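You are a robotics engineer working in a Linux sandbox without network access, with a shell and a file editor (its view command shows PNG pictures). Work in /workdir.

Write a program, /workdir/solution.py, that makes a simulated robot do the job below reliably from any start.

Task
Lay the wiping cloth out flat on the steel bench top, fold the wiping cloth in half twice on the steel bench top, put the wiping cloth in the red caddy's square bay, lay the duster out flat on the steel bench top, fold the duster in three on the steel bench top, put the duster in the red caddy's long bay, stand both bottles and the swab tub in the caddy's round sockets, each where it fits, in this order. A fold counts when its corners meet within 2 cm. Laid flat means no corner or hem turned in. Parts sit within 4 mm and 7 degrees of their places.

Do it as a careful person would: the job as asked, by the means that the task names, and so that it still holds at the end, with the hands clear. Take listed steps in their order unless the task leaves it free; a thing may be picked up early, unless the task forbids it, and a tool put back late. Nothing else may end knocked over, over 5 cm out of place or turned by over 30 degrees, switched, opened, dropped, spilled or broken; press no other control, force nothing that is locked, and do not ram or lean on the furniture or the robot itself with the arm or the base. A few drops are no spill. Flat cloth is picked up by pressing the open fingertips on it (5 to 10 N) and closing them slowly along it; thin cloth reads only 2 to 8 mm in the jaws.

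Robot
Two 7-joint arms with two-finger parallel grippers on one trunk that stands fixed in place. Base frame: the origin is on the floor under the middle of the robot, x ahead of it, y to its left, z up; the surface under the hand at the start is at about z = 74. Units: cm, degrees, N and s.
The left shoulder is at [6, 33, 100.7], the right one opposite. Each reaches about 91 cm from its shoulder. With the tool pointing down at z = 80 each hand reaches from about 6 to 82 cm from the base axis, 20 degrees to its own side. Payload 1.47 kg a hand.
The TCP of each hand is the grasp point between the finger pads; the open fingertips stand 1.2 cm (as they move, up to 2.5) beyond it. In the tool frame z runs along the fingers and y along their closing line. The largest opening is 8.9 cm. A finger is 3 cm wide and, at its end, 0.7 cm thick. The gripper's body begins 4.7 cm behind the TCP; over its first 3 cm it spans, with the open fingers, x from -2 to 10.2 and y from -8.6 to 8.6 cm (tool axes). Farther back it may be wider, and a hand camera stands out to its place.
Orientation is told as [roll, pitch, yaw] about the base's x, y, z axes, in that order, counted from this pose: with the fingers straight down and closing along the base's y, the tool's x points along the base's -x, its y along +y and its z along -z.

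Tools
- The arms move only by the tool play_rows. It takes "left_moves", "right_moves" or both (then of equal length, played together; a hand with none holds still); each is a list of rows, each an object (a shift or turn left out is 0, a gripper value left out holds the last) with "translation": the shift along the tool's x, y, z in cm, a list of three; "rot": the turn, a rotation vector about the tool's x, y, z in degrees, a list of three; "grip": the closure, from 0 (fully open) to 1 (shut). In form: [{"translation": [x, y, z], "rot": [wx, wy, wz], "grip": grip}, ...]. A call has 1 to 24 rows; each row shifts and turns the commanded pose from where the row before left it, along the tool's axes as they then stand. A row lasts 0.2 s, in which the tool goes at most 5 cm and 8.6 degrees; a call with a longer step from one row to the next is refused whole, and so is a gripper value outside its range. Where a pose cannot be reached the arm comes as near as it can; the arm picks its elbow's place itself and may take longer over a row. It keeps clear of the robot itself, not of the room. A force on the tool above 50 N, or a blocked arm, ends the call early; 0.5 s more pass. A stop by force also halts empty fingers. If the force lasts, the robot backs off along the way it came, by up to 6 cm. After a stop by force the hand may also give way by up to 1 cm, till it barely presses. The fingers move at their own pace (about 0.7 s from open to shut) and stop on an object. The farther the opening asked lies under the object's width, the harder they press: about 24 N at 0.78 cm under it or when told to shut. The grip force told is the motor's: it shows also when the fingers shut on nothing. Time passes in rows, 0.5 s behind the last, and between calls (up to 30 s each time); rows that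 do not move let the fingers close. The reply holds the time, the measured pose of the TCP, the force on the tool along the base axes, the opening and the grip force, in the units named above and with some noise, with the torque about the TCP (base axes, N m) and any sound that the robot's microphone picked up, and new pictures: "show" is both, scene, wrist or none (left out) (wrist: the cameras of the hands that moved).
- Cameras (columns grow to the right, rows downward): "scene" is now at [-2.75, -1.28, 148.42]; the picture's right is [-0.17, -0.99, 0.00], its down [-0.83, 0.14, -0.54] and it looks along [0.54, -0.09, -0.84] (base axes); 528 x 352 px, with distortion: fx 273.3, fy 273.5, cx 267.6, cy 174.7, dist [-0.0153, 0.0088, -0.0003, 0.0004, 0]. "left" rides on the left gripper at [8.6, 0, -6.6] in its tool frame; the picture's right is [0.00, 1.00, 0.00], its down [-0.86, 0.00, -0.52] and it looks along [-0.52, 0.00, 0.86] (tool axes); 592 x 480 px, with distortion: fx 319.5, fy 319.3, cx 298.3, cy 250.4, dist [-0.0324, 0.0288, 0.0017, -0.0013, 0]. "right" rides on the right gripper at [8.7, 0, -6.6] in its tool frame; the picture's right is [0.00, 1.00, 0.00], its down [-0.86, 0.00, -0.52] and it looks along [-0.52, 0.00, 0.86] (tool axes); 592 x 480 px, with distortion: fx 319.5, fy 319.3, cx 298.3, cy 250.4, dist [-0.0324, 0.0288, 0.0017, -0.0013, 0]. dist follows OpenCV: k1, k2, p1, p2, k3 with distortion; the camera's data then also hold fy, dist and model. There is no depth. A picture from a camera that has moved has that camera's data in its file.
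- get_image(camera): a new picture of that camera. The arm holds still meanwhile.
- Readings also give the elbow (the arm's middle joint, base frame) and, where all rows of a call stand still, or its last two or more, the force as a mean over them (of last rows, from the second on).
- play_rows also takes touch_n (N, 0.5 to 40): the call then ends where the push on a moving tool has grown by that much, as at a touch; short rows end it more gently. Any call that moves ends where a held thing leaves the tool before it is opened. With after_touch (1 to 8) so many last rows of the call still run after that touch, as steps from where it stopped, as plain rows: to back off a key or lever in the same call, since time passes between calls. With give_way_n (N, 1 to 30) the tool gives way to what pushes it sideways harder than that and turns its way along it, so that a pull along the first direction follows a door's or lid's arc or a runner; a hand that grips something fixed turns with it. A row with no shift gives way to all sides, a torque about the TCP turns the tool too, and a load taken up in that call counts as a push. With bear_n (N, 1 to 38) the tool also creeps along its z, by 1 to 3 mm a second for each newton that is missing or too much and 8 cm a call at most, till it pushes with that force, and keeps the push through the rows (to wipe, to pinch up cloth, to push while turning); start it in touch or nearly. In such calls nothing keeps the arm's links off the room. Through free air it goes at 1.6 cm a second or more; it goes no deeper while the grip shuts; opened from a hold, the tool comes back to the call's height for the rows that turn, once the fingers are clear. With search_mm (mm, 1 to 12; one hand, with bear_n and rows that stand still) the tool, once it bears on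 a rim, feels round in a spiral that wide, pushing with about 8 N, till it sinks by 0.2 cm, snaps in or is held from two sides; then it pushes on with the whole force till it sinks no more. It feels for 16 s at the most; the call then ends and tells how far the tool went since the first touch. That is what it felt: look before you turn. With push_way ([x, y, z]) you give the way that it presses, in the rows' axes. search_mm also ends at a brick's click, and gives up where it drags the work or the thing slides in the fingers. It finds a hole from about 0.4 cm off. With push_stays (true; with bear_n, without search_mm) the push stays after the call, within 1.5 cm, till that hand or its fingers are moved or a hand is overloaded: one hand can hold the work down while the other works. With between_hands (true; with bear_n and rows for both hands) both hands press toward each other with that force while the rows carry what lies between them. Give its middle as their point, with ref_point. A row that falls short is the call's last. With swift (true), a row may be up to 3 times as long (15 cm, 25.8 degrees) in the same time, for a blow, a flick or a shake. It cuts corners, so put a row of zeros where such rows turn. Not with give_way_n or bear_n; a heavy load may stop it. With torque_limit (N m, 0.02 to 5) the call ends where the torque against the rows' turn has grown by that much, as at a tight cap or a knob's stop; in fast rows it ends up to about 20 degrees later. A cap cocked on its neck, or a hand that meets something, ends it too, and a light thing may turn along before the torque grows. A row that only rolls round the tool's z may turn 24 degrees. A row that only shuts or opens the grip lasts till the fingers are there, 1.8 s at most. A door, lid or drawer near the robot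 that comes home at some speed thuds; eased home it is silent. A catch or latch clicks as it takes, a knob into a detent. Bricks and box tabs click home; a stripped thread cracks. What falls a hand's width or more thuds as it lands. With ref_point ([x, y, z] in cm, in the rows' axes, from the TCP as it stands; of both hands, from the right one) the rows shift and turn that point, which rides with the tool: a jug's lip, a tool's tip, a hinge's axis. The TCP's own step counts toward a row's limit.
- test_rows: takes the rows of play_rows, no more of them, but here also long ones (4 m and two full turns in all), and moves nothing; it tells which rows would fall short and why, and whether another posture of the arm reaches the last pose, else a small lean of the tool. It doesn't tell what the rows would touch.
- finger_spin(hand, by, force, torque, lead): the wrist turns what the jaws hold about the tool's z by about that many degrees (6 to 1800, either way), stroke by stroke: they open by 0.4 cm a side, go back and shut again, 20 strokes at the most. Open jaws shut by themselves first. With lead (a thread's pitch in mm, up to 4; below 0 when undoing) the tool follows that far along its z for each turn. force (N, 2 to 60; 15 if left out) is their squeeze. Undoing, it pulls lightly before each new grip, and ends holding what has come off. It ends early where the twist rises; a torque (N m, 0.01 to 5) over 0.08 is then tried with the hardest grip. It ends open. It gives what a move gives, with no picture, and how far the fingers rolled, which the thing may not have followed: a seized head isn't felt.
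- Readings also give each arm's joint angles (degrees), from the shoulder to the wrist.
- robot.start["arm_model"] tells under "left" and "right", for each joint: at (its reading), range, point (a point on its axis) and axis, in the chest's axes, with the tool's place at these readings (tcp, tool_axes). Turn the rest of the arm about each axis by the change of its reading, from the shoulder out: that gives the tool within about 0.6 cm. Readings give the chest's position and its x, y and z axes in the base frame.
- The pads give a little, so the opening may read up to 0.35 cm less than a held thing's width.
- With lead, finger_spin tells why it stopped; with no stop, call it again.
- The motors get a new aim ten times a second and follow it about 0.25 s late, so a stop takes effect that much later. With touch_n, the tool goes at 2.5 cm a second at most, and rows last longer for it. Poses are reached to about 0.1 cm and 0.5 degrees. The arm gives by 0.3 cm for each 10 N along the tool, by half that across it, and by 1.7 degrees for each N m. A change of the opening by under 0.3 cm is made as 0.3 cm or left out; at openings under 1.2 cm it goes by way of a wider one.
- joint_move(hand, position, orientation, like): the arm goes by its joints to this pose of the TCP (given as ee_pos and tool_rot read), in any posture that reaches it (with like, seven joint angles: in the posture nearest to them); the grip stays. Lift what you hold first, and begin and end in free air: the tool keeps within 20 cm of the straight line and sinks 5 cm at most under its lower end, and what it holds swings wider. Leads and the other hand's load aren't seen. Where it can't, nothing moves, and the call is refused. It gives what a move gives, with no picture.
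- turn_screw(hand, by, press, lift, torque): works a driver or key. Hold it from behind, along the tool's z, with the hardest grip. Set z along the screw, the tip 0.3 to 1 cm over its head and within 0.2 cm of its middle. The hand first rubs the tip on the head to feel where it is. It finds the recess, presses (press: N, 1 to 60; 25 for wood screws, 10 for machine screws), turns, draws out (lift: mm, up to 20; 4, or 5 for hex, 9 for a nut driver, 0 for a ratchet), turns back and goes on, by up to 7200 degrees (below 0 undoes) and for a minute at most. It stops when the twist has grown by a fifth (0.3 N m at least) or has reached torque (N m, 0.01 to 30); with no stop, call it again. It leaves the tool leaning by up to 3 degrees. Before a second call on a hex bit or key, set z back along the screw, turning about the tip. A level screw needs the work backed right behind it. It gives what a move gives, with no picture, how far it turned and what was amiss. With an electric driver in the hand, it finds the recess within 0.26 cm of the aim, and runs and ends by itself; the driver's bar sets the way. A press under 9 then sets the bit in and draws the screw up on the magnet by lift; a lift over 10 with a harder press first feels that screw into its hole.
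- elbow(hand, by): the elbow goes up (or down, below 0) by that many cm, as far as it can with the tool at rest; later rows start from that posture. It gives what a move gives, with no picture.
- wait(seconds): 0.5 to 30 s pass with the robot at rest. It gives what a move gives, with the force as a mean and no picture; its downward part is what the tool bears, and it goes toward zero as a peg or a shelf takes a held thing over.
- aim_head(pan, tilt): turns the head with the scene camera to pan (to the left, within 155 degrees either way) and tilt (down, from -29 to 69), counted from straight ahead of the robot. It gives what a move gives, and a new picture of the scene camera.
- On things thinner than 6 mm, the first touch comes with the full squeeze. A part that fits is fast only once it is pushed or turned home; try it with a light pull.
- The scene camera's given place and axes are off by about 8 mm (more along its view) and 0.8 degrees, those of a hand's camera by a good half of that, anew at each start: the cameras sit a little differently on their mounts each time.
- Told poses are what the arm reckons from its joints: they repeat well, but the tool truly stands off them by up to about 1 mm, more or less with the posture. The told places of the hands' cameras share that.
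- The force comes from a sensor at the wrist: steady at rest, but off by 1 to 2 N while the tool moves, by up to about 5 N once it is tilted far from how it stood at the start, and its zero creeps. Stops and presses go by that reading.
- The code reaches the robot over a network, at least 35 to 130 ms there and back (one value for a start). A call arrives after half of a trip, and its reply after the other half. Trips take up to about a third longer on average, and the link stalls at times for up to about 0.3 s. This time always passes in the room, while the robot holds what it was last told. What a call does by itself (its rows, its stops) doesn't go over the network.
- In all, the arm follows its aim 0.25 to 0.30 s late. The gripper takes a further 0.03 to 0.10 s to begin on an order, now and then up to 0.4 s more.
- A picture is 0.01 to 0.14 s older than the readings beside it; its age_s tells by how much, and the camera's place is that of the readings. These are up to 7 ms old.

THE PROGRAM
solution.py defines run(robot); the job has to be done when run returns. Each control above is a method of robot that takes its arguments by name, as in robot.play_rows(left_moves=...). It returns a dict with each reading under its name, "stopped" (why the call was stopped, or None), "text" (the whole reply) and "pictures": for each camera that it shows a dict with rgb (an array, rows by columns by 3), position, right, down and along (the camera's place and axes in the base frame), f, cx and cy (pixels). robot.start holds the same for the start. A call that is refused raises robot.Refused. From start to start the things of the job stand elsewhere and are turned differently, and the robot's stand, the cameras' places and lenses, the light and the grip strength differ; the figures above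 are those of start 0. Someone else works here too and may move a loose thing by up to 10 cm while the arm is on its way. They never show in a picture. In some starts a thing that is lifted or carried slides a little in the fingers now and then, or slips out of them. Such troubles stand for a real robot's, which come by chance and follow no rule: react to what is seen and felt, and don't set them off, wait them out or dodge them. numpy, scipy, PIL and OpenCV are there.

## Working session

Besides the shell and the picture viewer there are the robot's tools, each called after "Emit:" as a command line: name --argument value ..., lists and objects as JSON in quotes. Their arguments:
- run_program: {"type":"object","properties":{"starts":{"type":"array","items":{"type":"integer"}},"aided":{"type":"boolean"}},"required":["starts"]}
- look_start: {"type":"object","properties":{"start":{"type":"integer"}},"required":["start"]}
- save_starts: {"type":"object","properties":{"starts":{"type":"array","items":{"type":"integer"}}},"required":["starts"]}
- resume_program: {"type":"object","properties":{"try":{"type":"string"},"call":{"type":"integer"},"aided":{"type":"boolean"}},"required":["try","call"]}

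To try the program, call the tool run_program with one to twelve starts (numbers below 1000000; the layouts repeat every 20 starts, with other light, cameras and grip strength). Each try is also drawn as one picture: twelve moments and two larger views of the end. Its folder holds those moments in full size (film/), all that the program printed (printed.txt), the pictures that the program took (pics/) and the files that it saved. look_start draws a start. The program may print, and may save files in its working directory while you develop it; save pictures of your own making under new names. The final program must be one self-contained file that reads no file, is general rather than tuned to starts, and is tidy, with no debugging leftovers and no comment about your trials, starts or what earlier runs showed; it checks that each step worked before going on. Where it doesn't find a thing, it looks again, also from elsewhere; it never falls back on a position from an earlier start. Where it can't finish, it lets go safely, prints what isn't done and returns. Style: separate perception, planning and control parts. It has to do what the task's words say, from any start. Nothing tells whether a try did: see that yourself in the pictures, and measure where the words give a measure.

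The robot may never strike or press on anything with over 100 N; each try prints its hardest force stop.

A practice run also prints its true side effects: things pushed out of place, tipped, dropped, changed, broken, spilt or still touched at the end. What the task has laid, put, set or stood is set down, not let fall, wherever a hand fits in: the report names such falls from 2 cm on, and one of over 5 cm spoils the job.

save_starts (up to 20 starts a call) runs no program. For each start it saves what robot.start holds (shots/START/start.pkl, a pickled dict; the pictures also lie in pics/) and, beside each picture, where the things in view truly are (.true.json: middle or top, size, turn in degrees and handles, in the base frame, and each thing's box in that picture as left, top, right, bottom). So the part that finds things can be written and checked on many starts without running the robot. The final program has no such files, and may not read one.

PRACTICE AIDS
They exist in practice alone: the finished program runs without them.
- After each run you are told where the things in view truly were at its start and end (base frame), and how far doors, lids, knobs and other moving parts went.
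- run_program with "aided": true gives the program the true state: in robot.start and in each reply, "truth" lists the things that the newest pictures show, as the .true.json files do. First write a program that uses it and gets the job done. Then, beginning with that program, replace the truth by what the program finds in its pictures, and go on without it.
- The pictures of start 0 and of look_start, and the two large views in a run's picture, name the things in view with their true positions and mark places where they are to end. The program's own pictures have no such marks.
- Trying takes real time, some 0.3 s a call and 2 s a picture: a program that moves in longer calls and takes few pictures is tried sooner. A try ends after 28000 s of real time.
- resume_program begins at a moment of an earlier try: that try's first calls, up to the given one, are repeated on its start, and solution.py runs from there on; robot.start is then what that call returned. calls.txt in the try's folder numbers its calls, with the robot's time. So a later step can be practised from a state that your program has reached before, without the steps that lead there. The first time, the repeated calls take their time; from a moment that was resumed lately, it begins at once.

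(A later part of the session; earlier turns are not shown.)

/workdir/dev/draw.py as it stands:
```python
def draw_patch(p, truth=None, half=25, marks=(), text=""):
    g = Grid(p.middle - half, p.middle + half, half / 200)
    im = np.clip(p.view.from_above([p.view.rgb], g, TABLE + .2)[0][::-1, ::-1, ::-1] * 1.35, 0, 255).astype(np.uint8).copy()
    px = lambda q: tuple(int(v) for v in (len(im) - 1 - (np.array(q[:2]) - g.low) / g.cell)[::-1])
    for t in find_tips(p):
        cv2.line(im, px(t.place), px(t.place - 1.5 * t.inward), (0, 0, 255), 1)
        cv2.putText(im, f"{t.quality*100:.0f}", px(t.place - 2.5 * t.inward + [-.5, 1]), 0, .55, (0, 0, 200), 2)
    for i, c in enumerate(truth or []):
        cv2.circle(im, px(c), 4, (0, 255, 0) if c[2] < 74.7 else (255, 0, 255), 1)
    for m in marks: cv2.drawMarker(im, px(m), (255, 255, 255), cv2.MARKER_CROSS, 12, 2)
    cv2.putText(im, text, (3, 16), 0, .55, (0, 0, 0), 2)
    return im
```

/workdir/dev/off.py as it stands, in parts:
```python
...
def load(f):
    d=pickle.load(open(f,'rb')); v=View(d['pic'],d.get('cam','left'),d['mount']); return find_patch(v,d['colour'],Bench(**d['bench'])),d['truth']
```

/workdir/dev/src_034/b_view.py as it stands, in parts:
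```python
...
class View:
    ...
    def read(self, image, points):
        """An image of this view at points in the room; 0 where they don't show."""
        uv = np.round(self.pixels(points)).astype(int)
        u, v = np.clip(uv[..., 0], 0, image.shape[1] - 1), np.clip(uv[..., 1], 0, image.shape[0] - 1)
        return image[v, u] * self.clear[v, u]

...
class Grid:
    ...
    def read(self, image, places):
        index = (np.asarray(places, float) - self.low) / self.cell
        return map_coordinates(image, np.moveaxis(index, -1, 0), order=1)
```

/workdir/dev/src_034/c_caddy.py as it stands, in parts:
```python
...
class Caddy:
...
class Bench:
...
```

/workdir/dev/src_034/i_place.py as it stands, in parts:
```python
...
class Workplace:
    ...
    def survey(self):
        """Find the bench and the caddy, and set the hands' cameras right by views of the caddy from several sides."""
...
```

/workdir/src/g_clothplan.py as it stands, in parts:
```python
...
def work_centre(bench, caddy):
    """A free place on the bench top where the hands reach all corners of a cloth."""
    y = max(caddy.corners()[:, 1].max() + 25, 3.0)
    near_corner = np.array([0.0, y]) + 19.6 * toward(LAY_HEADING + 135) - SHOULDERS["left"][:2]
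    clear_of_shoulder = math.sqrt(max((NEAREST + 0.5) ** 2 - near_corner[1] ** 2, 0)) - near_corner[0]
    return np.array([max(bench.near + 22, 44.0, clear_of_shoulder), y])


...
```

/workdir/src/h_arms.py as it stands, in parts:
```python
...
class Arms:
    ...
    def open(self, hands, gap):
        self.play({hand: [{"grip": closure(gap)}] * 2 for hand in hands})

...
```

```bash
cd /workdir && cat dev/n9.py dev/hooks.py dev/build.sh; cat dev/pick.py dev/zoom.py dev/sheet.py dev/brief.py
```

```text
REAL_LIMIT[0] = 2450
def snap(arms, cam, name):
    cv2.imwrite(f"dbg/{name}.png", arms.look(cam).rgb[..., ::-1].astype(np.uint8))
def dump(w):
    arms, place = w.arms, w.place
    patch = w.see()
    if place.caddy.gap(patch.outline).min() < 0.5: return
    inner = patch.inner_places(3.0); spot = inner[np.argmin(np.hypot(*(inner - patch.middle).T))]
    grips = easiest_grips({"right": pinch_poses("right", spot, toward(0), 7.0)}); w.approach(grips, patch)
    arms.pinch(grips, 14.0, TABLE + 0.5); m = place.caddy.place(SQUARE_BAY.middle); yaw = arms.pose("right").yaw
    arms.follow([{"right": Pose(p, yaw)} for p in (at(spot, TABLE + 26), at(m, TABLE + 26), at(m, TABLE + 4))], step=3); arms.let_go(["right"], 6)
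def flip_up(arms, grip, out, nip):
    """inner fingertip stays; the outer pad rises as it pushes"""
    arms._onto_cloth({"right": grip}, TABLE + 0.5); arms.play({"right": [{}] * 6}, bear_n=nip.force)
    p = arms.pose("right"); base = grip.lean + nip.tilt * out; path = []
    def inner_tip(pose):
        y = pose.axes[:, 1] * -np.sign(pose.axes[:2, 1] @ out); return pose.tip - fingers_short(pose.gap) * pose.axes[:, 2] + y * pose.gap / 2
    pin = inner_tip(p.but(gap=grip.gap))
    for gap, tilt in ((2.9, -6), (2.5, -6), (2.2, -1), (2.0, 6), (1.8, 13), (1.5, 18), (1.1, 16), (0.7, 10), (0.3, 4), (0, 0), (0, 0), (0, 0)):
        q = Pose(p.tip, p.yaw, base + tilt * out, gap); q.tip = q.tip + pin - inner_tip(q.but(gap=max(gap, 0.3))); path.append(q)
    arms.play({"right": arms.rows("right", path)})
    arms.rise(["right"], 1.5); log("pinched", "(flip)", [arms.opening("right")]); return arms.hold_cloth(["right"])
def press_out(arms, way, floor):
    p = arms.pose("right"); arms.open(["right"], 3.2)
    arms.follow([{"right": q} for q in (p.raised_to(floor + 3.0), p.moved(0.7 * way).raised_to(floor + 3.0).but(gap=0.0), p.moved(0.7 * way).raised_to(floor + 3.0))], step=1.5)
    SNAP("r")
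    arms.follow([{"right": p.moved(d * way).raised_to(floor + z)} for d, z in ((0.7, 2.2), (0.0, 1.6), (-0.8, 0.8))], step=0.5)
    arms.play({"right": [{}] * 6}, bear_n=6.0); arms.rise(["right"])
SNAP = lambda name: None
WAYS = {"flip": Nip(0.6, 3.4, 7.0, 1.7, 6.0), "press": Nip(1.6, 5.2, 9.0, 2.6, 4.0), "tips": Nip(1.6, 5.2, 9.0, 2.6, 4.0), "press0": Nip(1.0, 4.0, 8.0, 2.0, 6.0)}
def carry_duster(w, patch, mode, into_bay):
    global SNAP
    arms, place = w.arms, w.place; nip = WAYS[mode]; w.cloth = replace(w.cloth, lip=nip); log("LIP", mode, "bay" if into_bay else "bench")
    grips, out, hang = plan_stow(fit_quad(patch), w.cloth, place.caddy)
    if not w.approach(grips, patch): return
    ok = flip_up(arms, grips["right"], out, nip) if mode == "flip" else arms.pinch(grips, nip.force, TABLE + 0.5, dict.fromkeys(grips, -nip.shift * out))
    snap(arms, "right", f"g{_N[0]}")
    if not ok: return arms.let_go(["right"], 3.0)
    if arms.opening("right") < 0.5: hang += 0.8
    held = arms.poses(grips); way = toward(place.caddy.turn + 180) if into_bay else toward(200)
    middle, swing = held["right"].xy, wrap(heading(way) - heading(out)); floor = CADDY_FLOOR if into_bay else TABLE
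    if into_bay: w.whereabouts = place.caddy.place(w.cloth.bay.middle); path = path_into_bay(place.caddy, w.cloth, hang)
    else: path = drawing_path(place.centre + way * (hang - 13.4), way, hang, 4.0, TABLE + 0.2); w.whereabouts = place.centre
    w.carry([carried(held, at(middle - 0.3 * hang * out, TABLE + 0.6 * hang)), carried(held, at(middle - 0.7 * hang * out, path[0][2]))], step=1.5)
    w.carry([carried(held, path[0], swing)], step=2.0, turn=4); snap(arms, "scene", f"h{_N[0]}"); judge("hang", "duster")
    w.carry([carried(held, point, swing) for point in path[:1] * 4 + path[1:]], step=1.2)
    SNAP = lambda name: None
    if not into_bay:
        v = toward(110); arms.travel({"left": Pose(at(path[-1][:2] - 3 * way + 15 * v, TABLE + 6), 290, -40 * v, 8.9)})
        SNAP = lambda name: snap(arms, "left", f"s{_N[0]}{name}")
    SNAP("a")
    if mode == "flip" and arms.opening("right") < 0.5: arms.let_go(["right"], 3.0)
    elif mode == "tips":
        arms._onto_cloth(arms.poses(["right"]), floor + 0.1)
        arms._bear(5.0, *({"right": (gaps, shift * way)} for gaps, shift in ((np.linspace(0, 4.0, 7)[1:], -2.0), ([4.0] * 3, -1.0), ([4.0] * 4, 3.0)))); arms.rise(["right"])
    else: press_out(arms, way, floor)
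    SNAP("z"); return True
def practise(w, patch, modes):
    done = 0
    for k in range(4):
        moved = carry_duster(w, patch, modes[k % len(modes)], done == 1); done += bool(moved)
        patch = w.see(44.0); quad = fit_quad(patch); err = fold_error(quad, *w.cloth.folded)
        if done == 2: return w.is_in_bay(patch)
        if quad is None or err > 6: return
def main(robot):
    n = start_number() % 12
    arms = Arms(robot); _A[0] = arms; place = Workplace(arms); place.survey()
    containers = ContainerWork(arms, place); containers.clear_the_way()
    blue, w = WipingClothWork(arms, place, replace(WIPING_CLOTH, lip=(Nip(1.0, 4.0, 8.0, 2.0, 6.0), Nip(0.6, 3.8, 5.0, 1.9, 6.0))[n % 2])), DusterWork(arms, place, DUSTER)
    w.move_aside()
    try: blue.stow(blue.fold(*blue.lay_flat()))
    except Trouble: arms.empty_hands(); log("DUMP"); dump(blue)
    modes = [("flip", "press"), ("press", "flip"), ("tips", "press0"), ("press0", "tips")][n % 4]
    for _ in range(2):
        try: practise(w, w.fold(*w.lay_flat()), modes); break
        except Setback: pass
    for c in CONTAINERS: containers.seat(c)


# ---- dev hooks
import time as _time, pickle as _pickle, os as _os, traceback as _tb
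np.set_printoptions(precision=1, suppress=True, linewidth=200)
_LOG = open("log.txt", "w"); _T0 = _time.time(); _N = [0]; _A = [None]; _os.makedirs("dbg", exist_ok=True)
def log(*a):
    s = _A[0].readings if _A[0] else {}
    print(f"[{_N[0]}] t={s.get('time', 0):.0f} r={_time.time() - _T0:.0f}", *a, file=_LOG, flush=True)
def truth(name):
    for t in _A[0].readings.get("truth") or []:
        if t["name"] == name: return t
REAL_LIMIT = [3000]; VERBOSE = [0]
_call = Arms.call
def _logged(self, tool, **k):
    if _time.time() - _T0 > REAL_LIMIT[0] + (150 if self.deadline == math.inf else 0): log("WATCHDOG"); raise OutOfTime("watchdog")
    _before = self.readings["time"]
    _A[0] = self; rep = _call(self, tool, **k); _N[0] += 1
    for cam, pic in rep.get("pictures", {}).items(): self.last_picture = pic
    extra = [l for l in rep["text"].split("\n") if not l.startswith(("left_", "right_", "time", "chest", "head")) and "joints allow" not in l]
    extra = [l for l in extra if not l.startswith(("hardest press", "stops so far"))]
    if tool == "joint_move" and (VERBOSE[0] or np.abs(np.array(k["like"]) - rep[k["hand"] + "_joint angles"]).max() > 30): log("joint_move", k["hand"], np.array(k["like"]), np.array(rep[k["hand"] + "_joint angles"]), f"{rep['time'] - _before:.1f}s out {self.elbow_out(k['hand']):.1f}")
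    if "touch_n" in k and "as much as was asked;" in str(rep.get("stopped")): return rep
    if extra and tool not in ("get_image", "wait") and "bear_n" not in k: log("   !", " | ".join(extra)[:260])
    elif rep.get("stopped"): log("   ! stopped", rep["stopped"])
    return rep
Arms.call = _logged
def _after(cls, name, report):
    f = getattr(cls, name)
    def g(self, *a, **k):
        r = f(self, *a, **k); report(self, r, *a, **k); return r
    setattr(cls, name, g)
def _before(cls, name, report=None):
    f = getattr(cls, name)
    def g(self, *a, **k):
        log(">", name, *(report(self, *a, **k) if report else ())); return f(self, *a, **k)
    setattr(cls, name, g)
def _tinit(self, *a): Exception.__init__(self, *a); log("RAISE", type(self).__name__, *a)
Trouble.__init__ = _tinit
def state(tag, hands=HANDS):
    a = _A[0]
    log(tag, *[f"| {h[0]} tip {a.pose(h).tip} yaw {a.pose(h).yaw:.0f} F {a.force(h)} w {a.opening(h)}" for h in hands])
_after(Arms, "follow", lambda s, r, wp, *a, **k: r and "touch_n" not in k and state("   follow: " + str(r)[:60] + " goal " + str({h: (p.tip, round(p.yaw)) for h, p in wp[-1].items()}), list(wp[0])))
_after(Arms, "pinch", lambda s, r, grips, *a, **k: log("pinched", a[:1], [s.opening(h) for h in grips]))
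_after(Arms, "tauten", lambda s, r, *a: log(f"taut {r:.1f}", s.opening("left"), s.opening("right")))
_after(Arms, "feel_down", lambda s, r, hand, z, *a: log(f"felt {r - z:.2f} over the lowest", s.opening(hand)))
def corner_errors(t, q):
    C = np.array(t["own_corners"]); return np.array([np.hypot(*(q.corners - c[:2]).T).min() for c in C]), C[:, 2] - 74
_LAST = {}
def _seen(self, p, *a, **k):
    t = truth(self.cloth.name) or {}; q = fit_quad(p)
    log("SEE", self.cloth.colour, f"area {p.area / self.cloth.side ** 2:.2f}", "open", t.get("lies_open"), "top", t.get("top_z"),
        f"sides {q.sides} dents {q.dents} wav {q.waviness:.1f} skew {q.skew:.1f}" if q else "", f"short {corner_errors(t, q)[0]}" if q and t and t.get("lies_open", 0) > .88 else "")
    _pickle.dump(dict(pic=self.arms.last_picture, cam=p.view.camera, mount=self.arms.mounts.get(p.view.camera), truth=t, colour=self.cloth.colour, bench=vars(self.place.bench)), open(f"dbg/{_N[0]:04d}.pkl", "wb"))
    _LAST.update(p=p, t=t, n=_N[0]); show()
_after(ClothWork, "see", _seen); _after(ClothWork, "see_from_right", _seen)
def show(marks=()):
    p, t = _LAST["p"], _LAST["t"]
    cv2.imwrite(f"dbg/{_LAST['n']:04d}.png", draw_patch(p, t.get("own_corners"), marks=marks, text=f"{_os.getcwd().split('start')[-1]}:{_LAST['n']} {t.get('lies_open')}"))
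def _approached(self, r, grips, patch):
    show([g.xy for g in grips.values()])
    if not r: log("MOVED")
_after(ClothWork, "approach", _approached)
_after(Workplace, "survey", lambda s, r: _pickle.dump(dict(mounts=s.arms.mounts, bench=vars(s.bench), caddy=vars(s.caddy), containers={c.name: xy for c, xy in s.containers.items()}), open("dbg/survey.sv", "wb")))
_after(Workplace, "caddy_has_moved", lambda s, r: r and log("CADDY MOVED", truth("caddy")))
_after(Workplace, "search", lambda s, r, c: log("searched", c.name[:3], r, truth(c.name)))
_after(ContainerWork, "is_seated", lambda s, r, c: log("SEATED" if r else "NOT SEATED", c.name[:3]))
_fold_error = fold_error
def fold_error(quad, length, width):
    r = _fold_error(quad, length, width); judge(f"{r:.2f}", "duster" if width < 10 else "wiping cloth"); return r
_after(ClothWork, "is_in_bay", lambda s, r, p: log("IN BAY" if r else "NOT IN BAY", s.place.caddy.beyond(s.cloth.bay, p.outline).max(0)))
_after(ClothWork, "lay_flat", lambda s, r: log("FLAT", s.cloth.colour, _LAST["t"] and (_LAST["t"].get("lies_open"), *corner_errors(_LAST["t"], r[1]))))
for _n in ("shake_loose", "put_down", "push", "fetch", "lay_in_bay", "nudge_into_bay"): _before(ClothWork, _n)
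_before(ClothWork, "smooth", lambda s, p, strokes, poses: [f"{k.need:.1f}" for k in strokes.values()])
_before(ClothWork, "spread", lambda s, plan: (plan.nip.inset, "flip" * bool(plan.flip)))
for _n in ("transfer", "put_back", "stand_up"): _before(ContainerWork, _n, lambda s, c, *a: (c.name[:3],))
_before(Arms, "empty_hands"); _before(Workplace, "look_at_caddy")
_fc = find_standing
def find_standing(view, container, bench, near=None):
    r = _fc(view, container, bench, near); t = truth(container.name)
    if _A[0] and _N[0] > 30 and np.allclose(_A[0].last_picture["position"], view.told_place):
        if r is None or t and apart(r.foot, t["centre"][:2]) > 0.4 or near is not None and apart(r.foot, near[:2]) > 0.7: log("  find", container.name[:3], r and r.foot, "expected", near, "true", t and (t["centre"], t["tilt"]))
        _pickle.dump(dict(pic=_A[0].last_picture, cam=view.camera, mount=_A[0].mounts.get(view.camera), truth=t, name=container.name, bench=vars(bench), near=near), open(f"dbg/c{_N[0]:04d}.pk", "wb"))
    return r
def guarded(f, *a, **k):
    try: return f(*a, **k)
    except Trouble as e: pass
    except OutOfTime: raise
    except Exception: log(_tb.format_exc())
def start_number():
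    import re; return int(re.search(r"start(\d+)", _os.getcwd()).group(1))
def resumed(robot, run):
    arms = Arms(robot); _A[0] = arms; place = Workplace(arms)
    d = _pickle.load(open(f"/workdir/runs/{run}_start{start_number()}/dbg/survey.sv", "rb"))
    arms.mounts.update(d["mounts"]); place.bench = b = Bench(**d["bench"]); place.caddy = Caddy(**d["caddy"])
    arms.lane = (b.right + 5, b.left - 3); place.centre = work_centre(b, place.caddy)
    return arms, place
whole_job = run
def run(robot):
    global _T0; _T0 = _time.time()
    try: guarded(main, robot)
    except OutOfTime: pass
    log("END")
def judge(tag, name):
    t = truth(name)
    if not t: return log("JUDGE", tag)
    C = np.array(t["own_corners"]); D = np.linalg.norm(C[:, None] - C[None], axis=2)
    if name == "duster":
        k = 0 if D[0, 1] > D[0, 3] else 1; C = np.roll(C, -k, 0); u = unit((C[1] - C[0] + C[2] - C[3])[:2]); v = across(u)
        log("JUDGE", tag, f"len {D[k, (k + 1) % 4]:.1f} {D[(k + 2) % 4, (k + 3) % 4]:.1f} across", np.abs([(C[3] - C[0])[:2] @ v, (C[2] - C[1])[:2] @ v]), "along", np.array([(C[3] - C[0])[:2] @ u, (C[2] - C[1])[:2] @ u]), "z", C[:, 2] - 74)
    else: log("JUDGE", tag, "pairs", np.array([D[0, 1], D[2, 3], D[0, 3], D[1, 2], D[0, 2], D[1, 3]]), "z", C[:, 2] - 74)
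#!/bin/bash
cd /workdir; cat src/*.py dev/draw.py dev/hooks.py dev/$1.py > solution.py; python3 -m py_compile solution.py
import sys; exec(open('/workdir/dev/off.py').read())
# pick.py run cols size half s:n ...
run,cols,size,half=sys.argv[1],int(sys.argv[2]),int(sys.argv[3]),float(sys.argv[4]); ims=[]
for a in sys.argv[5:]:
  s,ns=a.split(':')
  for n in ns.split(','):
    d=pickle.load(open(f'/workdir/runs/{run}_start{s}/dbg/{int(n):04d}.pkl','rb')); v=View(d['pic'],d.get('cam','left'),d['mount']); t=d['truth']
    p=find_patch(v,d['colour'],Bench(**d['bench'])); m=p.box()[0]; g=Grid(m-half,m+half,2*half/size)
    im=v.from_above([v.rgb],g,74.5)[0][::-1,::-1,::-1][:size,:size]; ch=0 if d['colour']=='blue' else 2
    med=np.median(v.from_above([v.rgb],p.grid,74.5)[0][...,2-ch][p.inside>1]); im=np.clip((im[...,ch:ch+1]/med-1)*300+im/med*170,0,255).astype(np.uint8).copy()
    for i,c in enumerate(t.get('own_corners',[])):
        px=tuple(int(x) for x in (size-1-(np.array(c[:2])-g.low)/g.cell)[::-1]); cv2.circle(im,px,3,(0,0,255),1); cv2.putText(im,str(i),(px[0]+3,px[1]-3),0,.35,(0,0,255),1)
    cv2.putText(im,f'{s}:{n}',(2,14),0,.5,(0,255,0),1); ims.append(im)
mont(ims,'/workdir/pics/m.png',cols,size,size)
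import sys; exec(open('/workdir/dev/off.py').read())
# zoom.py corner half cols run:s:n ...
k,half,cols=int(sys.argv[1]),float(sys.argv[2]),int(sys.argv[3]); size=290; ims=[]
for a in sys.argv[4:]:
  run,s,ns=a.split(':')
  for n in ns.split(','):
    d=pickle.load(open(f'/workdir/runs/{run}_start{s}/dbg/{int(n):04d}.pkl','rb')); v=View(d['pic'],d.get('cam','left'),d['mount']); t=d['truth']
    p=find_patch(v,d['colour'],Bench(**d['bench'])); c=np.array(t['own_corners'][k][:2]); m=c+0.55*half*unit(p.middle-c); g=Grid(m-half,m+half,2*half/size)
    im=v.from_above([v.rgb],g,74.2)[0][::-1,::-1,::-1][:size,:size]; ch=0 if d['colour']=='blue' else 2
    med=np.median(v.from_above([v.rgb],p.grid,74.5)[0][...,2-ch][p.inside>1]); im=np.clip((im[...,ch:ch+1]/med-1)*400+im/med*170,0,255).astype(np.uint8).copy()
    for i,c in enumerate(t.get('own_corners',[])):
        px=tuple(int(x) for x in (size-1-(np.array(c[:2])-g.low)/g.cell)[::-1]); cv2.circle(im,px,3,(0,0,255),1)
    cv2.putText(im,f'{s}:{n} {t["lies_open"]}',(2,14),0,.5,(0,255,0),1); ims.append(im)
mont(ims,'/workdir/pics/m.png',cols,size,size)
import sys
from PIL import Image
d,cols=sys.argv[1],int(sys.argv[2]); names=sys.argv[3:]
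ims=[]
for n in names:
    im=Image.open(f'/workdir/runs/{d}/dbg/{n}.png')
    if im.size[0]==528: im=im.crop((110,40,370,250)).resize((592,480),Image.LANCZOS)
    ims.append(im.resize((592,480)))
m=Image.new('RGB',(592*cols,480*((len(ims)+cols-1)//cols)))
for i,im in enumerate(ims): m.paste(im,((i%cols)*592,(i//cols)*480))
m.save('/workdir/pics/m.png')
import sys,re,glob
run=sys.argv[1]; only=sys.argv[2].split(',') if len(sys.argv)>2 else None
for d in sorted(glob.glob(f'/workdir/runs/{run}_start*'),key=lambda d:int(d.split('start')[-1])):
    s=d.split('start')[-1]
    if only and s not in only: continue
    out=[]
    for l in open(d+'/log.txt'):
        m=re.match(r'\[(\d+)\] t=(\d+) r=(\d+) (.*)',l)
        if not m: continue
        n,t,r,x=m.groups(); x=re.sub(r'\s+',' ',x).replace('[ ','[').strip()
        if x.startswith('SEE'):
            a=re.search(r'area (\S+)',x).group(1); sd=re.search(r'sides \[(.*?)\] dents \[(.*?)\]',x)
            out.append(f"{x[4]}{n}:{a[1:]}"+(f"(s{min(map(float,sd.group(1).split())):.0f} d{max(map(float,sd.group(2).split())):.1f})" if sd and float(a)>.75 else ''))
        elif x.startswith('> smooth'): out.append('iron')
        elif x.startswith('> spread'): out.append('FLIP' if 'flip' in x else 'SPR')
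        elif x.startswith('pinched'): out.append('<'+','.join(v.strip()[1:] if v.strip().startswith('0.') else v.strip() for v in re.search(r'\[(.*)\]',x).group(1).split(','))+'>')
        elif x.startswith(('taut','joint_move')): pass
        elif x.startswith('FLAT'): out.append('\n   '+re.sub(r'array|[()]','',x)+f' t={t}')
        elif x.startswith('JUDGE'): out.append('\n   '+re.sub(r' z \[.*','',x))
        elif x.startswith('felt'): out.append('felt'+x.split()[1])
        elif x.startswith('> '): out.append(x[2:])
        elif x.startswith('END'): out.append(f'END t={t} r={r}')
        elif x.startswith('follow:'): pass
        else: out.append('{'+x[:110]+'}')
    print('==',s,' '.join(out))
```

```bash
cd /workdir && cat dev/off.py; python3 - <<'E'
import pickle,glob,numpy as np
exec(open('/workdir/dev/off.py').read())
seen=set()
for f in sorted(glob.glob('runs/03*_start*/dbg/survey.sv')):
    s=int(f.split('start')[1].split('/')[0])%20
    if s in seen: continue
    seen.add(s); d=pickle.load(open(f,'rb')); b=Bench(**d['bench']); c=Caddy(**d['caddy'])
    print(s,{k:round(float(v),1) for k,v in d['bench'].items()},'caddy',np.round(c.middle,1),round(c.turn),'centre',np.round(work_centre(b,c),1),{k[:3]:np.round(v).tolist() for k,v in d['containers'].items()})
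E
grep -h pinched runs/036_start*/log.txt | grep -o '\[[0-9., ]*\]$' | tr -d '[] ' | tr ',' '\n' | sort -n | uniq -c | head -30; cat dev/mock.py | head -80; cat dev/mockh.py
```

```text
import sys,pickle,numpy as np,cv2,time,json,glob
sys.path.insert(0,'/workdir/dev'); from mont import mont
exec(''.join(open(f).read() for f in sorted(glob.glob('/workdir/src/*.py'))))
exec(open('/workdir/dev/draw.py').read())
np.set_printoptions(precision=1,suppress=True,linewidth=200)
def load(f):
    d=pickle.load(open(f,'rb')); v=View(d['pic'],d.get('cam','left'),d['mount']); return find_patch(v,d['colour'],Bench(**d['bench'])),d['truth']
0 {'near': 19.7, 'far': 89.7, 'right': -72.2, 'left': 55.8} caddy [ 40.5 -44.4] 0 centre [44.  3.] {'deg': [67.0, -54.0], 'pri': [80.0, -36.0], 'swa': [70.0, -25.0]}
1 {'near': 19.9, 'far': 89.9, 'right': -53.1, 'left': 74.9} caddy [ 40.5 -24.5] 0 centre [45.4 16.8] {'deg': [65.0, -10.0], 'pri': [74.0, -12.0], 'swa': [71.0, -33.0]}
2 {'near': 18.9, 'far': 88.9, 'right': -42.6, 'left': 85.4} caddy [ 40.5 -14.6] 0 centre [46.7 26.7] {'deg': [69.0, -1.0], 'pri': [53.0, -38.0], 'swa': [68.0, -22.0]}
3 {'near': 20.1, 'far': 90.1, 'right': -62.2, 'left': 65.8} caddy [ 40.5 -34.5] 0 centre [44.   6.8] {'pri': [70.0, -48.0], 'swa': [72.0, -38.0]}
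4 {'near': 19.8, 'far': 89.8, 'right': -67.7, 'left': 60.3} caddy [ 40.6 -39.5] 0 centre [44.  3.] {'deg': [66.0, -43.0], 'pri': [78.0, -24.0], 'swa': [69.0, -21.0]}
5 {'near': 20.4, 'far': 90.4, 'right': -51.4, 'left': 76.6} caddy [ 40.6 -24.4] 0 centre [45.4 16.9] {'deg': [64.0, 2.0], 'pri': [73.0, -14.0], 'swa': [64.0, -39.0]}
6 {'near': 24.8, 'far': 94.8, 'right': -65.4, 'left': 62.6} caddy [ 45.5 -39.4] 0 centre [46.8  3. ] {'deg': [72.0, -30.0], 'pri': [73.0, -41.0], 'swa': [69.0, -13.0]}
7 {'near': 21.4, 'far': 91.4, 'right': -64.4, 'left': 63.6} caddy [ 40.6 -34.4] 0 centre [44.   6.9] {'deg': [67.0, -21.0], 'pri': [62.0, -49.0], 'swa': [64.0, -32.0]}
8 {'near': 20.4, 'far': 90.4, 'right': -65.0, 'left': 63.0} caddy [ 40.5 -34.7] 0 centre [44.   6.5] {'deg': [66.0, -46.0], 'pri': [81.0, -30.0], 'swa': [73.0, -22.0]}
9 {'near': 20.1, 'far': 90.1, 'right': -54.9, 'left': 73.1} caddy [ 40.4 -24.5] 0 centre [45.3 16.7] {'deg': [56.0, 2.0], 'pri': [61.0, -36.0], 'swa': [70.0, -24.0]}
10 {'near': 26.0, 'far': 96.0, 'right': -58.7, 'left': 69.3} caddy [ 45.5 -29.5] 0 centre [48.  11.7] {'deg': [56.0, 0.0], 'pri': [81.0, -31.0], 'swa': [72.0, -33.0]}
11 {'near': 35.0, 'far': 105.0, 'right': -59.7, 'left': 68.3} caddy [ 55.3 -29.6] 0 centre [57.  11.6] {'deg': [68.0, -1.0], 'pri': [85.0, -24.0], 'swa': [77.0, -27.0]}
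18 {'near': 29.1, 'far': 99.1, 'right': -71.7, 'left': 56.3} caddy [ 50.5 -44.5] 0 centre [51.1  3. ] {'deg': [73.0, -25.0], 'pri': [64.0, -22.0], 'swa': [86.0, -43.0]}
12 {'near': 25.8, 'far': 95.8, 'right': -70.6, 'left': 57.4} caddy [ 45.4 -39.4] 0 centre [47.8  3. ] {'deg': [72.0, -14.0], 'pri': [70.0, -25.0], 'swa': [74.0, -38.0]}
13 {'near': 21.0, 'far': 91.0, 'right': -54.4, 'left': 73.6} caddy [ 40.5 -24.5] 0 centre [45.3 16.7] {'deg': [72.0, -33.0], 'pri': [69.0, -23.0], 'swa': [72.0, -6.0]}
14 {'near': 20.7, 'far': 90.7, 'right': -62.6, 'left': 65.4} caddy [ 40.5 -34.5] 0 centre [44.   6.8] {'deg': [65.0, -48.0], 'pri': [75.0, -37.0], 'swa': [66.0, -19.0]}
15 {'near': 30.3, 'far': 100.3, 'right': -49.0, 'left': 79.0} caddy [ 50.5 -19.6] 0 centre [52.3 21.7] {'deg': [73.0, -33.0], 'pri': [73.0, -18.0], 'swa': [80.0, -1.0]}
16 {'near': 24.6, 'far': 94.6, 'right': -50.9, 'left': 77.1} caddy [ 45.4 -24.5] 0 centre [46.6 16.7] {'pri': [72.0, -30.0], 'swa': [71.0, -23.0]}
17 {'near': 24.7, 'far': 94.7, 'right': -63.3, 'left': 64.7} caddy [ 45.4 -34.5] 0 centre [46.7  6.8] {'deg': [66.0, -9.0], 'pri': [67.0, -27.0], 'swa': [82.0, -17.0]}
19 {'near': 25.6, 'far': 95.6, 'right': -69.7, 'left': 58.3} caddy [ 45.5 -39.4] 0 centre [47.6  3. ] {'deg': [68.0, -56.0], 'pri': [66.0, -27.0], 'swa': [61.0, -12.0]}
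      4 0.0
      1 0.11
      1 0.13
      4 0.15
      8 0.16
      2 0.17
      7 0.19
     41 0.2
      4 0.21
      6 0.22
     43 0.23
     46 0.24
     30 0.25
      7 0.26
      8 0.27
      2 0.28
     13 0.29
      3 0.31
      8 0.32
      2 0.33
      1 0.35
      6 0.36
      1 0.37
      7 0.4
      3 0.41
      3 0.43
      2 0.44
      3 0.48
      1 0.49
      3 0.51
"""Kinematic mock: catches Python errors in control paths."""
exec(open('/workdir/dev/off.py').read())
class Robot:
    class Refused(Exception): pass
    def __init__(s):
        s.p={'left':np.array([45,10.5,101.]),'right':np.array([28.6,-50,108.])}; s.R={h:Rotation.from_euler('z',180,degrees=True).as_matrix()@np.diag([-1.,1,-1]) for h in HANDS}; s.w={h:8.9 for h in HANDS}; s.t=0; s.min=0.4; s.floor=74.2; s.start=s.rep(); s.n=0
    def rep(s,stopped=None):
        d=dict(time=s.t,stopped=stopped,text='',pictures={c:PIC for c in ('left','right','scene')})
        for h in HANDS:
            d[h+'_ee_pos']=s.p[h].tolist(); d[h+'_tool_rot']=Rotation.from_matrix(s.R[h]@np.diag([-1.,1,-1])).as_euler('xyz',degrees=True).tolist()
            d[h+'_grip_width']=s.w[h]; d[h+'_wrist_force']=[0,0,0]; d[h+'_finger_force']=0; d[h+'_joint angles']=[0]*7; d[h+'_elbow']=(SHOULDERS[h]+[0,0,30]).tolist()
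        return d
    def play_rows(s,left_moves=None,right_moves=None,**o):
        json.dumps([left_moves,right_moves,o])
        if left_moves and right_moves: assert len(left_moves)==len(right_moves)
        for h,m in (('left',left_moves),('right',right_moves)):
            if m: assert 1<=len(m)<=24,len(m)
            for r in m or []:
                tr,ro=np.array(r.get('translation',[0,0,0.])),np.array(r.get('rot',[0,0,0.])); assert np.linalg.norm(tr)<=5 and np.linalg.norm(ro)<=8.6,(tr,ro)
                s.p[h]=s.p[h]+s.R[h]@tr; s.R[h]=s.R[h]@Rotation.from_rotvec(ro,degrees=True).as_matrix()
                if 'grip' in r: s.w[h]=max(8.9*(1-r['grip']),s.min)
        s.t+=.5+.2*len(left_moves or right_moves); return s.rep()
    def joint_move(s,hand,position,orientation,like):
        json.dumps([position,orientation,like]); s.p[hand]=np.array(position); s.R[hand]=Rotation.from_euler('xyz',orientation,degrees=True).as_matrix()@np.diag([-1.,1,-1]); s.t+=2; return s.rep()
    def get_image(s,camera): return s.rep()
PIC=pickle.load(open('/workdir/runs/029_start26/dbg/c0056.pk','rb'))['pic']
def fake(middle,l,w,turn):
    p=FLAT; c=middle+np.array([[1,1],[-1,1],[-1,-1],[1,-1]])*[l/2,w/2]@np.array([toward(turn),toward(turn+90)])
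    ins=np.zeros(p.inside.shape,np.uint8); cv2.fillConvexPoly(ins,np.round((c-p.grid.low)/p.grid.cell)[:,::-1].astype(np.int32),1)
    return replace(p,outline=resampled(c),area=l*w,middle=np.array(middle,float),inside=cv2.distanceTransform(ins,cv2.DIST_L2,3)*p.grid.cell)
FLAT,_=load('/workdir/runs/029_start32/dbg/0204.pkl'); d=pickle.load(open('/workdir/runs/029_start32/dbg/0204.pkl','rb'))
lies_as_seen=lambda *a:True
caddy_has_moved=lambda *a:False
shows_cloth=lambda *a:False
def setup():
    r=Robot(); a=Arms(r); pl=Workplace(a); pl.bench=b=Bench(**d['bench']); pl.caddy=Caddy(np.array([(b.near+b.far)/2-15.5,(b.left+b.right)/2-34.5]),0.,np.array([15.8,16.2])); pl.centre=work_centre(b,pl.caddy); pl.look_at_caddy=lambda:None
    return r,a,pl
if __name__=='__main__':
    r,a,pl=setup(); c=pl.centre; print(c,pl.caddy.middle)
    L=lambda s,n:load(f'/workdir/runs/029_start{s}/dbg/{n:04d}.pkl')[0]
    def script(w,seq):
        it=iter(seq); w.see=lambda *k:next(it); w.see_from_right=lambda p:p; return w
    w=script(WipingClothWork(a,pl,WIPING_CLOTH),[fake(pl.caddy.place((-6,12)),20,14,0),fake(c,29.7,29.7,20),fake(c,29.7,14.9,20),fake(c,14.9,14.9,20),fake(pl.caddy.place((-3,6.5)),14.9,14.9,0),fake(pl.caddy.place(SQUARE_BAY.middle),14.9,14.9,0)]); w.put_away(); print('blue',r.t)
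    w=script(DusterWork(a,pl,DUSTER),[L(32,98),L(32,124),L(21,146),L(21,146),L(32,145),L(26,269),L(26,269),L(26,269)]+[L(32,124)]*5+[fake(c,26.9,26.9,20),fake(c,26.9,9,20),fake(pl.caddy.place(LONG_BAY.middle),26.9,9,0)]); w.put_away(); print('duster',r.t)
    script(w,[L(32,98),fake(c+[0,45],12,12,0)]).move_aside()
    w.put_down(HANDS); a.empty_hands()
    cw=ContainerWork(a,pl); pl.containers={k:pl.caddy.middle+[28,16*i-10] for i,k in enumerate(CONTAINERS)}; pl.containers[CONTAINERS[2]]=c+[15,-10]
    find_standing=lambda v,k,b,near=None:Sighting(np.array(near[:2]) if near is not None else pl.caddy.middle+[28,0])
    cw.holds=lambda k:True; find_socket=lambda v,k,near,w:near
    cw.clear_the_way(); print(pl.containers.values())
    for k in CONTAINERS: cw.seat(k)
    print('seated',r.t)
    import collections; st=collections.Counter()
    for k in CONTAINERS:
      for dx,dy in ((26,0),(35,-8),(26,20),(44,5),(10,28)):
        for ang in range(0,360,30):
            ly=Sighting(pl.caddy.middle+[dx,dy]-5*toward(ang),toward(ang))
            try:
                g,e=plan_righting(k,ly,pl.free_spots(),np.vstack([cw.obstacles(k),pl.caddy.surface()])); kind='slant' if abs(apart(g.lean,0)-SLANT)<.01 else 'turn'
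                if kind=='turn':
                    way=toward(ang+e.yaw-g.yaw); g2,_=plan_righting(k,Sighting(e.tcp[:2]-way*.85*k.grip_height,way),pl.free_spots(),np.vstack([cw.obstacles(k),pl.caddy.surface()])); kind+='+slant' if abs(apart(g2.lean,0)-SLANT)<.01 else '+turn'
            except Trouble: kind='none'
            st[(dx,dy,kind)]+=1
    print(sorted(st.items())); cw.stand_up(k,ly); print(cw.set_down(k,holding(k,at(c,70),180,0)))
import os,sys
exec(open('/workdir/dev/mock.py').read().split("if __name__")[0])
os.makedirs('/tmp/mk_start3',exist_ok=True); os.chdir('/tmp/mk_start3')
exec(open('/workdir/dev/hooks.py').read()); exec(open(f'/workdir/dev/{sys.argv[1]}.py').read())
L=lambda s,n:load(f'/workdir/runs/029_start{s}/dbg/{n:04d}.pkl')[0]
def script(w,seq):
    it=iter(seq)
    def see(*k):
        p=next(it); w.arms.look('left'); _seen(w,p); return p
    w.see=see; w.see_from_right=lambda p:p; return w
exec(open(sys.argv[2]).read() if len(sys.argv)>2 else '')
```

View /workdir/start0/pics/000_scene.png

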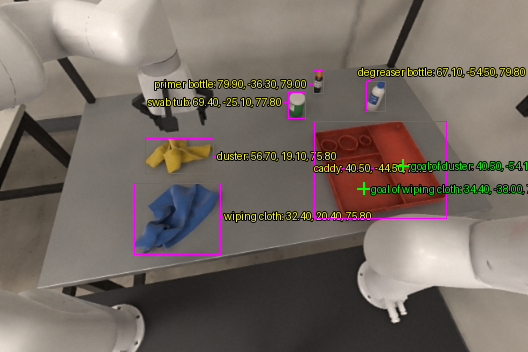

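```bash
cd /workdir && cat src/k_round.py src/g_roundplan.py; sed -n 1,60p src/c_caddy.py; sed -n 1,45p src/e_round.py
```

```text
class ContainerWork:
    """Moves the bottles and the tub with the right hand."""

    def __init__(self, arms, place):
        self.arms, self.place = arms, place

    def obstacles(self, but):
        return np.vstack([np.zeros((0, 3))] + [other.surface(at(xy, TABLE + 0.2))
                                               for other, xy in self.place.containers.items() if other != but])

    def find(self, container):
        """Where a container stands. It is looked for if that isn't known, and stood up if it lies."""
        for _ in range(6):
            if container in self.place.containers:
                return self.place.containers[container]
            sighting = self.place.search(container)
            if sighting.way is None:
                self.place.containers[container] = sighting.foot
            else:
                self.stand_up(container, sighting)
        raise Trouble(f"the {container.name} can't be stood up")

    def clear_the_way(self):
        """Stand aside the containers that are in the way of the cloths, the nearest first."""
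        place = self.place
        for _ in range(10):
            container = min(CONTAINERS, key=lambda container: apart(self.find(container), place.centre))
            if apart(self.find(container), place.centre) > CLOTH_ZONE:
                return
            others = [xy for other, xy in place.containers.items() if other != container]
            with contextlib.suppress(Setback):
                self.transfer(container, lambda start: parking_spots(start, others, place.bench, place.caddy, place.centre))
        raise Trouble(f"the {container.name} can't be moved out of the way")

    def seat(self, container):
        """Stand a container in its socket."""
        place = self.place
        for _ in range(7):
            if place.caddy.gap(self.find(container))[0] < 0 and self.is_seated(container):
                return
            socket = place.socket(container)
            with contextlib.suppress(Setback):
                self.transfer(container, lambda start: [(socket, place.caddy.turn + np.array([90, 270]))])
        raise Trouble(f"the {container.name} doesn't stand in its socket")

    def is_seated(self, container):
        arms, place = self.arms, self.place
        for attempt in range(3):
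            socket = at(place.caddy.place(container.socket), CADDY_FLOOR)
            yaw = arms.pose("right").yaw if attempt == 0 else 135 + 30 * attempt
            arms.travel({"right": Pose(at(socket, TRAVEL_HEIGHT + 1 + 2 * attempt), yaw, gap=WIDEST)})
            seen = find_standing(arms.look("right"), container, place.bench, socket)
            if seen is not None and apart(seen.foot, socket[:2]) < 0.75:
                return True
            if attempt == 0:
                place.look_at_caddy()
        place.containers.pop(container, None)
        return False

    def transfer(self, container, goals_from):
        arms = self.arms
        plan = self.take(container, goals_from)
        stopped = arms.follow([{"right": plan.path[0]}], step=1.2) or arms.follow([{"right": pose} for pose in plan.path])
        arrived = not stopped and not self.place.caddy_has_moved() and self.set_down(container, plan.end)
        held = self.holds(container)
        if held and not arrived:
            self.put_back(container, plan)
        self.release(container)
        if not (held and arrived):
            raise Setback(f"the {container.name} " + ("had to be put back" if held else "slipped"))
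        self.place.containers[container] = plan.goal[:2]

    def take(self, container, goals_from):
        """Grip a container after a last look from just above it. Returns the plan for moving it."""
        arms, place = self.arms, self.place
        for _ in range(6):
            start = self.find(container)
            plan = plan_transfer(container, start, goals_from(start), self.obstacles(container), place.caddy)
            clear = container.height - container.grip_height + 5.0
            arms.travel({"left": place.rest("left"), "right": plan.grip.moved(up=clear)})
            seen = find_standing(arms.look("right"), container, place.bench, at(start, TABLE))
            if seen is None:
                del place.containers[container]
                continue
            place.containers[container] = seen.foot
            if apart(seen.foot, start) > 1.0:
                continue
            plan.grip = plan.grip.moved(seen.foot - start)
            arms.move({"right": plan.grip.moved(up=clear - 1.5)})
            if not arms.follow([{"right": plan.grip}], step=0.5, touch_n=6.0) and self.grip(container):
                return plan
            self.release(container)
        raise Trouble(f"the {container.name} can't be gripped")

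    def grip(self, container):
        self.arms.open(["right"], 2 * container.radius - 1.2)
        return self.holds(container)

    def holds(self, container):
        return abs(self.arms.opening("right") - 2 * container.radius) < 0.6

    def set_down(self, container, end):
        """Lower a held container until it stands. Where it meets a socket's rim, try a little to each side."""
        arms, end = self.arms, end.but(gap=None)
        for shift in [(0, 0)] + [0.35 * toward(angle) for angle in range(0, 360, 60)]:
            here = arms.pose("right")
            if not self.holds(container) or arms.follow([{"right": here.moved(up=0.6)}] * any(shift)
                                                        + [{"right": end.moved(shift).raised_to(here.tip[2] + 0.6 * any(shift))}]):
                return False
            if arms.feel_down("right", end.tip[2] - 1.2) < end.tip[2] + 2.45:
                return True
        return False

    def put_back(self, container, plan):
        here = self.arms.pose("right")
        reached = int(np.argmin([apart(pose.xy, here.xy) for pose in plan.path]))
        way_back = [here.raised_to(max(here.tip[2], plan.path[reached].tip[2]))] + plan.path[reached::-1]
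        self.arms.follow([{"right": pose} for pose in way_back], step=2.0)
        self.set_down(container, plan.grip)

    def release(self, container):
        self.arms.open(["right"], 2 * container.radius + 1.8)
        self.arms.rise(["right"], max(TRAVEL_HEIGHT - self.arms.pose("right").tip[2], 1.0))
        self.place.containers.pop(container, None)

    def stand_up(self, container, lying):
        """Take a lying container to a free spot and turn it upright, or at least the right way round for that."""
        arms, place = self.arms, self.place
        obstacles = np.vstack([self.obstacles(container), place.caddy.surface()])
        grip, end = plan_righting(container, lying, place.free_spots(), obstacles)
        arms.travel({"left": place.rest("left"), "right": grip.moved(up=7)})
        if arms.feel_down("right", grip.tip[2] - 1.5, 4.0) < grip.tip[2] + 0.8:
            arms.rise(["right"], 0.25)
            if self.grip(container):
                above = [pose.raised_to(TABLE + 19) for pose in (arms.pose("right"), end)]
                arms.follow([{"right": pose} for pose in above + [end.moved(up=3.5)]], step=2.5, turn=5.0)
                if self.holds(container):
                    arms.feel_down("right", end.tip[2] - 2.0)
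        self.release(container)


CLOTH_ZONE = 33.0
OVER_BENCH, OVER_CADDY, OVER_ALL = 3.0, 6.4, 17.0
SLANT = 50.0


def hand_room(pose, points):
    """The gap between a hand, taken as a stack of boxes, and the nearest of some points."""
    half = pose.gap / 2
    boxes = np.array([[0, 0, 0.5, 1.5, half + 1.2, 2.0], [0, 0, -3.1, 2.0, half + 3.2, 1.6],
                      [4.1, 0, -6.2, 6.1, 8.6, 1.5], [3.3, 0, -16.5, 8.8, 8.6, 8.8]])
    over = np.abs(((points - pose.tcp) @ pose.axes)[:, None] - boxes[:, :3]) - boxes[:, 3:]
    return float(np.linalg.norm(np.maximum(over, 0), axis=2).min(initial=99.0))


def holding(container, foot, yaw, lean, spare=0.0):
    """The hand round an upright container, leaning away from its camera, with the fingers `spare` wider than it."""
    pose = Pose(np.zeros(3), yaw, -lean * toward(yaw), 2 * container.radius + spare)
    return pose.but(tip=foot + [0, 0, container.grip_height] + FINGERTIP * pose.axes[:, 2])


@dataclass
class Transfer:
    """The grip on a container, the way to above its goal, and the hand at the goal."""
    grip: Pose
    path: list
    end: Pose
    goal: np.ndarray


def carrying_path(container, start, goal, yaws, lean, obstacles, caddy):
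    """Poses that carry a container round the obstacles, or else over them. None where there is no way.

    The foot stays high enough to clear what it passes even if it sinks a little in the fingers."""
    def foot_over(xy, least):
        return at(xy, TABLE + max(least, np.interp(caddy.gap(xy)[0] - container.radius, [2, 6], [OVER_CADDY, 0])))

    def leg(a, b, first_yaw, last_yaw, least):
        count = math.ceil(max(apart(a, b) / 1.8, abs(last_yaw - first_yaw) / 7.0, 1))
        poses = []
        for share in np.linspace(0, 1, count + 1)[1:]:
            foot = foot_over(a + share * (b - a), least)
            pose = holding(container, foot, first_yaw + share * (last_yaw - first_yaw), lean)
            higher = obstacles[obstacles[:, 2] > foot[2] - 3.5, :2]
            beside = np.hypot(*(higher - foot[:2]).T).min(initial=99.0) - container.radius
            if min(beside, hand_room(pose, obstacles)) < 1.2 or not in_reach("right", pose):
                return None
            poses.append(pose.but(gap=None))
        return poses

    stops = [goal + radius * toward(angle) for radius in (0.1, 9, 14, 20) for angle in range(0, 360, 30)]
    stops.sort(key=lambda stop: apart(start, stop) + apart(stop, goal))
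    for least in (OVER_BENCH, OVER_CADDY, OVER_ALL):
        for stop in stops:
            last = leg(stop, goal, yaws[1], yaws[1], least)
            first = last and leg(start, stop, *yaws, least)
            if first:
                return [holding(container, foot_over(start, least), yaws[0], lean).but(gap=None)] + first + last
    return None


def plan_transfer(container, start, goals, obstacles, caddy):
    """How the right hand takes a container to the first of some goals (a foot with yaws) that it can."""
    def usable(foot, yaws, lean, spare):
        poses = [holding(container, foot, yaw, lean, spare) for yaw in yaws]
        rooms = [min(hand_room(pose, obstacles), 2.0) - 0.002 * wrist_strain("right", pose)
                 if in_reach("right", pose.moved(up=9)) else 0.0 for pose in poses]
        return poses[int(np.argmax(rooms))] if max(rooms) > 0.5 else None

    for lean in range(0, 42, 6):
        turns = np.arange(-90, 91, 15) if lean == 0 else np.arange(-30, 31, 10)
        grip = usable(at(start, TABLE), middle_yaw("right", start) + turns, lean, 3.0)
        for goal, yaws in goals if grip else ():
            end = usable(goal, yaws, lean, 1.8)
            path = end and carrying_path(container, start, goal[:2], (grip.yaw, end.yaw), lean, obstacles, caddy)
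            if path:
                return Transfer(grip, path, end, goal)
    raise Trouble(f"there is no way to move the {container.name}")


def parking_spots(start, others, bench, caddy, centre):
    """Free places on the bench top clear of the cloths' zone, nearest first, each with the yaws to try there."""
    spots = Grid(np.array([caddy.middle[0], bench.right]), np.array([bench.far, bench.left]), 2.0).points(TABLE)
    free = [spot for spot in spots.reshape(-1, 3)
            if apart(spot[:2], centre) > CLOTH_ZONE + 3 and bench.margin(spot) > 7 and caddy.gap(spot[:2])[0] > 6.5
            and apart(spot[:2], SHOULDERS["right"][:2]) < 80 and all(apart(spot[:2], other) > 9.5 for other in others)]
    free.sort(key=lambda spot: apart(spot[:2], start) + 3 * max(apart(spot[:2], SHOULDERS["right"][:2]) - 66, 0))
    return [(spot, middle_yaw("right", spot) + np.array([0, -30, 30, -60, 60])) for spot in free[:40:3]]


def plan_righting(container, lying, spots, obstacles):
    """The right hand's grip on a lying container, and its pose at a free spot with the container upright.

    Where the hand can't come from the top end, the container is only laid the right way round for that."""
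    along = 0.85 * container.grip_height

    def about(tcp, yaw, lean):
        pose = Pose(np.zeros(3), yaw, lean * toward(yaw), 2 * container.radius + 2.4)
        return pose.but(tip=tcp + FINGERTIP * pose.axes[:, 2])

    def usable(pose):
        return (in_reach("right", pose) and in_reach("right", pose.moved(up=12)) and wrist_strain("right", pose) < 150
                and hand_room(pose, obstacles) > 0.4)

    tcp = at(lying.foot + along * lying.way, TABLE + 3.0)
    yaw = wrap(heading(lying.way), middle_yaw("right", tcp))
    options = [(about(tcp, yaw, -SLANT), about(at(spot, TABLE + along), middle_yaw("right", spot) + turn, 90 - SLANT))
               for spot in spots for turn in (90, -90, 115, -115, 140, -140)]
    for half, turns in ((0, (0, 25, -25)), (180, (140, -140))):
        grip = within_reach("right", about(tcp + [0, 0, 12], wrap(yaw + half, middle_yaw("right", tcp)), 0)).moved(up=-12)
        options += [(grip, carried({"right": grip}, at(spot, grip.tip[2]), middle_yaw("right", spot) + turn - grip.yaw)["right"])
                    for spot in spots for turn in turns]
    for grip, end in options:
        if usable(grip) and usable(end.but(gap=grip.gap)):
            return grip, end.but(gap=None)
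    raise Trouble(f"there is no way to stand the {container.name} up")

CADDY_ROUNDING = 1.2
BENCH_SIZE = (70.0, 128.0)


@dataclass
class Caddy:
    middle: np.ndarray
    turn: float
    half: np.ndarray

    @property
    def axes(self):
        return np.array([toward(self.turn), toward(self.turn + 90)])

    def gap(self, places):
        """Signed distance from the outer wall."""
        over = np.abs((np.atleast_2d(places) - self.middle) @ self.axes.T) - (self.half - CADDY_ROUNDING)
        return np.hypot(*np.maximum(over, 0).T) + np.minimum(over.max(1), 0) - CADDY_ROUNDING

    def place(self, own):
        """A place that is given in the caddy's own axes."""
        return self.middle + np.asarray(own) @ self.axes

    def corners(self):
        return self.place(np.array([[1, 1], [1, -1], [-1, -1], [-1, 1]]) * self.half)

    def surface(self):
        points = Grid(-self.half, self.half + 0.1, 1.5).points(RIM).reshape(-1, 3)
        return np.column_stack([self.place(points[:, :2]), points[:, 2]])

    def beyond(self, bay, places):
        """How far places lie outside of a bay, along and across the caddy; below 0 inside."""
        return np.abs((np.atleast_2d(places) - self.middle) @ self.axes.T - bay.middle) - bay.half

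    def off_outline(self, view, rays):
        """How far rays of a view pass outside of the caddy's silhouette."""
        return np.minimum(self.gap(view.hit(rays, CADDY_FOOT)), self.gap(view.hit(rays, RIM)))


@dataclass(frozen=True)
class Bay:
    """A bay's middle and half size in the caddy's axes."""
    name: str
    middle: tuple
    half: tuple


SQUARE_BAY = Bay("square bay", (-6.1, 6.5), (9.3, 9.3))
LONG_BAY = Bay("long bay", (0.0, -9.6), (15.4, 6.2))


def caddy_rays(view):
    border = view.outline(view.coloured("red"))
    return view.rays(border) if len(border) > 100 else None


def rough_caddy(view):
    """The caddy from one picture, or None."""
    rays = caddy_rays(view)


@dataclass(frozen=True)
class Container:
    """A bottle or tub. `top` outlines its cap or lid by heights and radii; the cap has the colour, or the
    body under a lid. `socket` is the middle of its socket in the caddy's axes."""
    name: str
    colour: str
    lidded: bool
    radius: float
    shoulder: float
    top: tuple
    grip_height: float
    socket: tuple

    @property
    def height(self):
        return self.top[-1][0]

    @property
    def body(self):
        return tuple((z, self.radius) for z in np.linspace(0, self.shoulder, 6))

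    @property
    def paint(self):
        return self.body if self.lidded else self.top

    def surface(self, foot):
        return rings(foot, self.body + self.top, step=30)


CONTAINERS = (
    Container("degreaser bottle", "blue", False, 2.1, 8.8, ((10.2, 1.1), (11.6, 1.1)), 7.7, (9.6, 12.7)),
    Container("primer bottle", "orange", False, 1.5, 6.9, ((7.5, 0.9), (8.6, 0.88), (10.0, 0.25)), 6.1, (9.6, -0.1)),
    Container("swab tub", "green", True, 2.75, 6.5, ((6.5, 2.8), (7.6, 2.8)), 6.2, (9.6, 6.0)),
)
SOCKET_RIM = 0.4


@dataclass
class Sighting:
    """The middle of a container's base and, if it lies, the way to its top."""
    foot: np.ndarray
    way: np.ndarray = None
```

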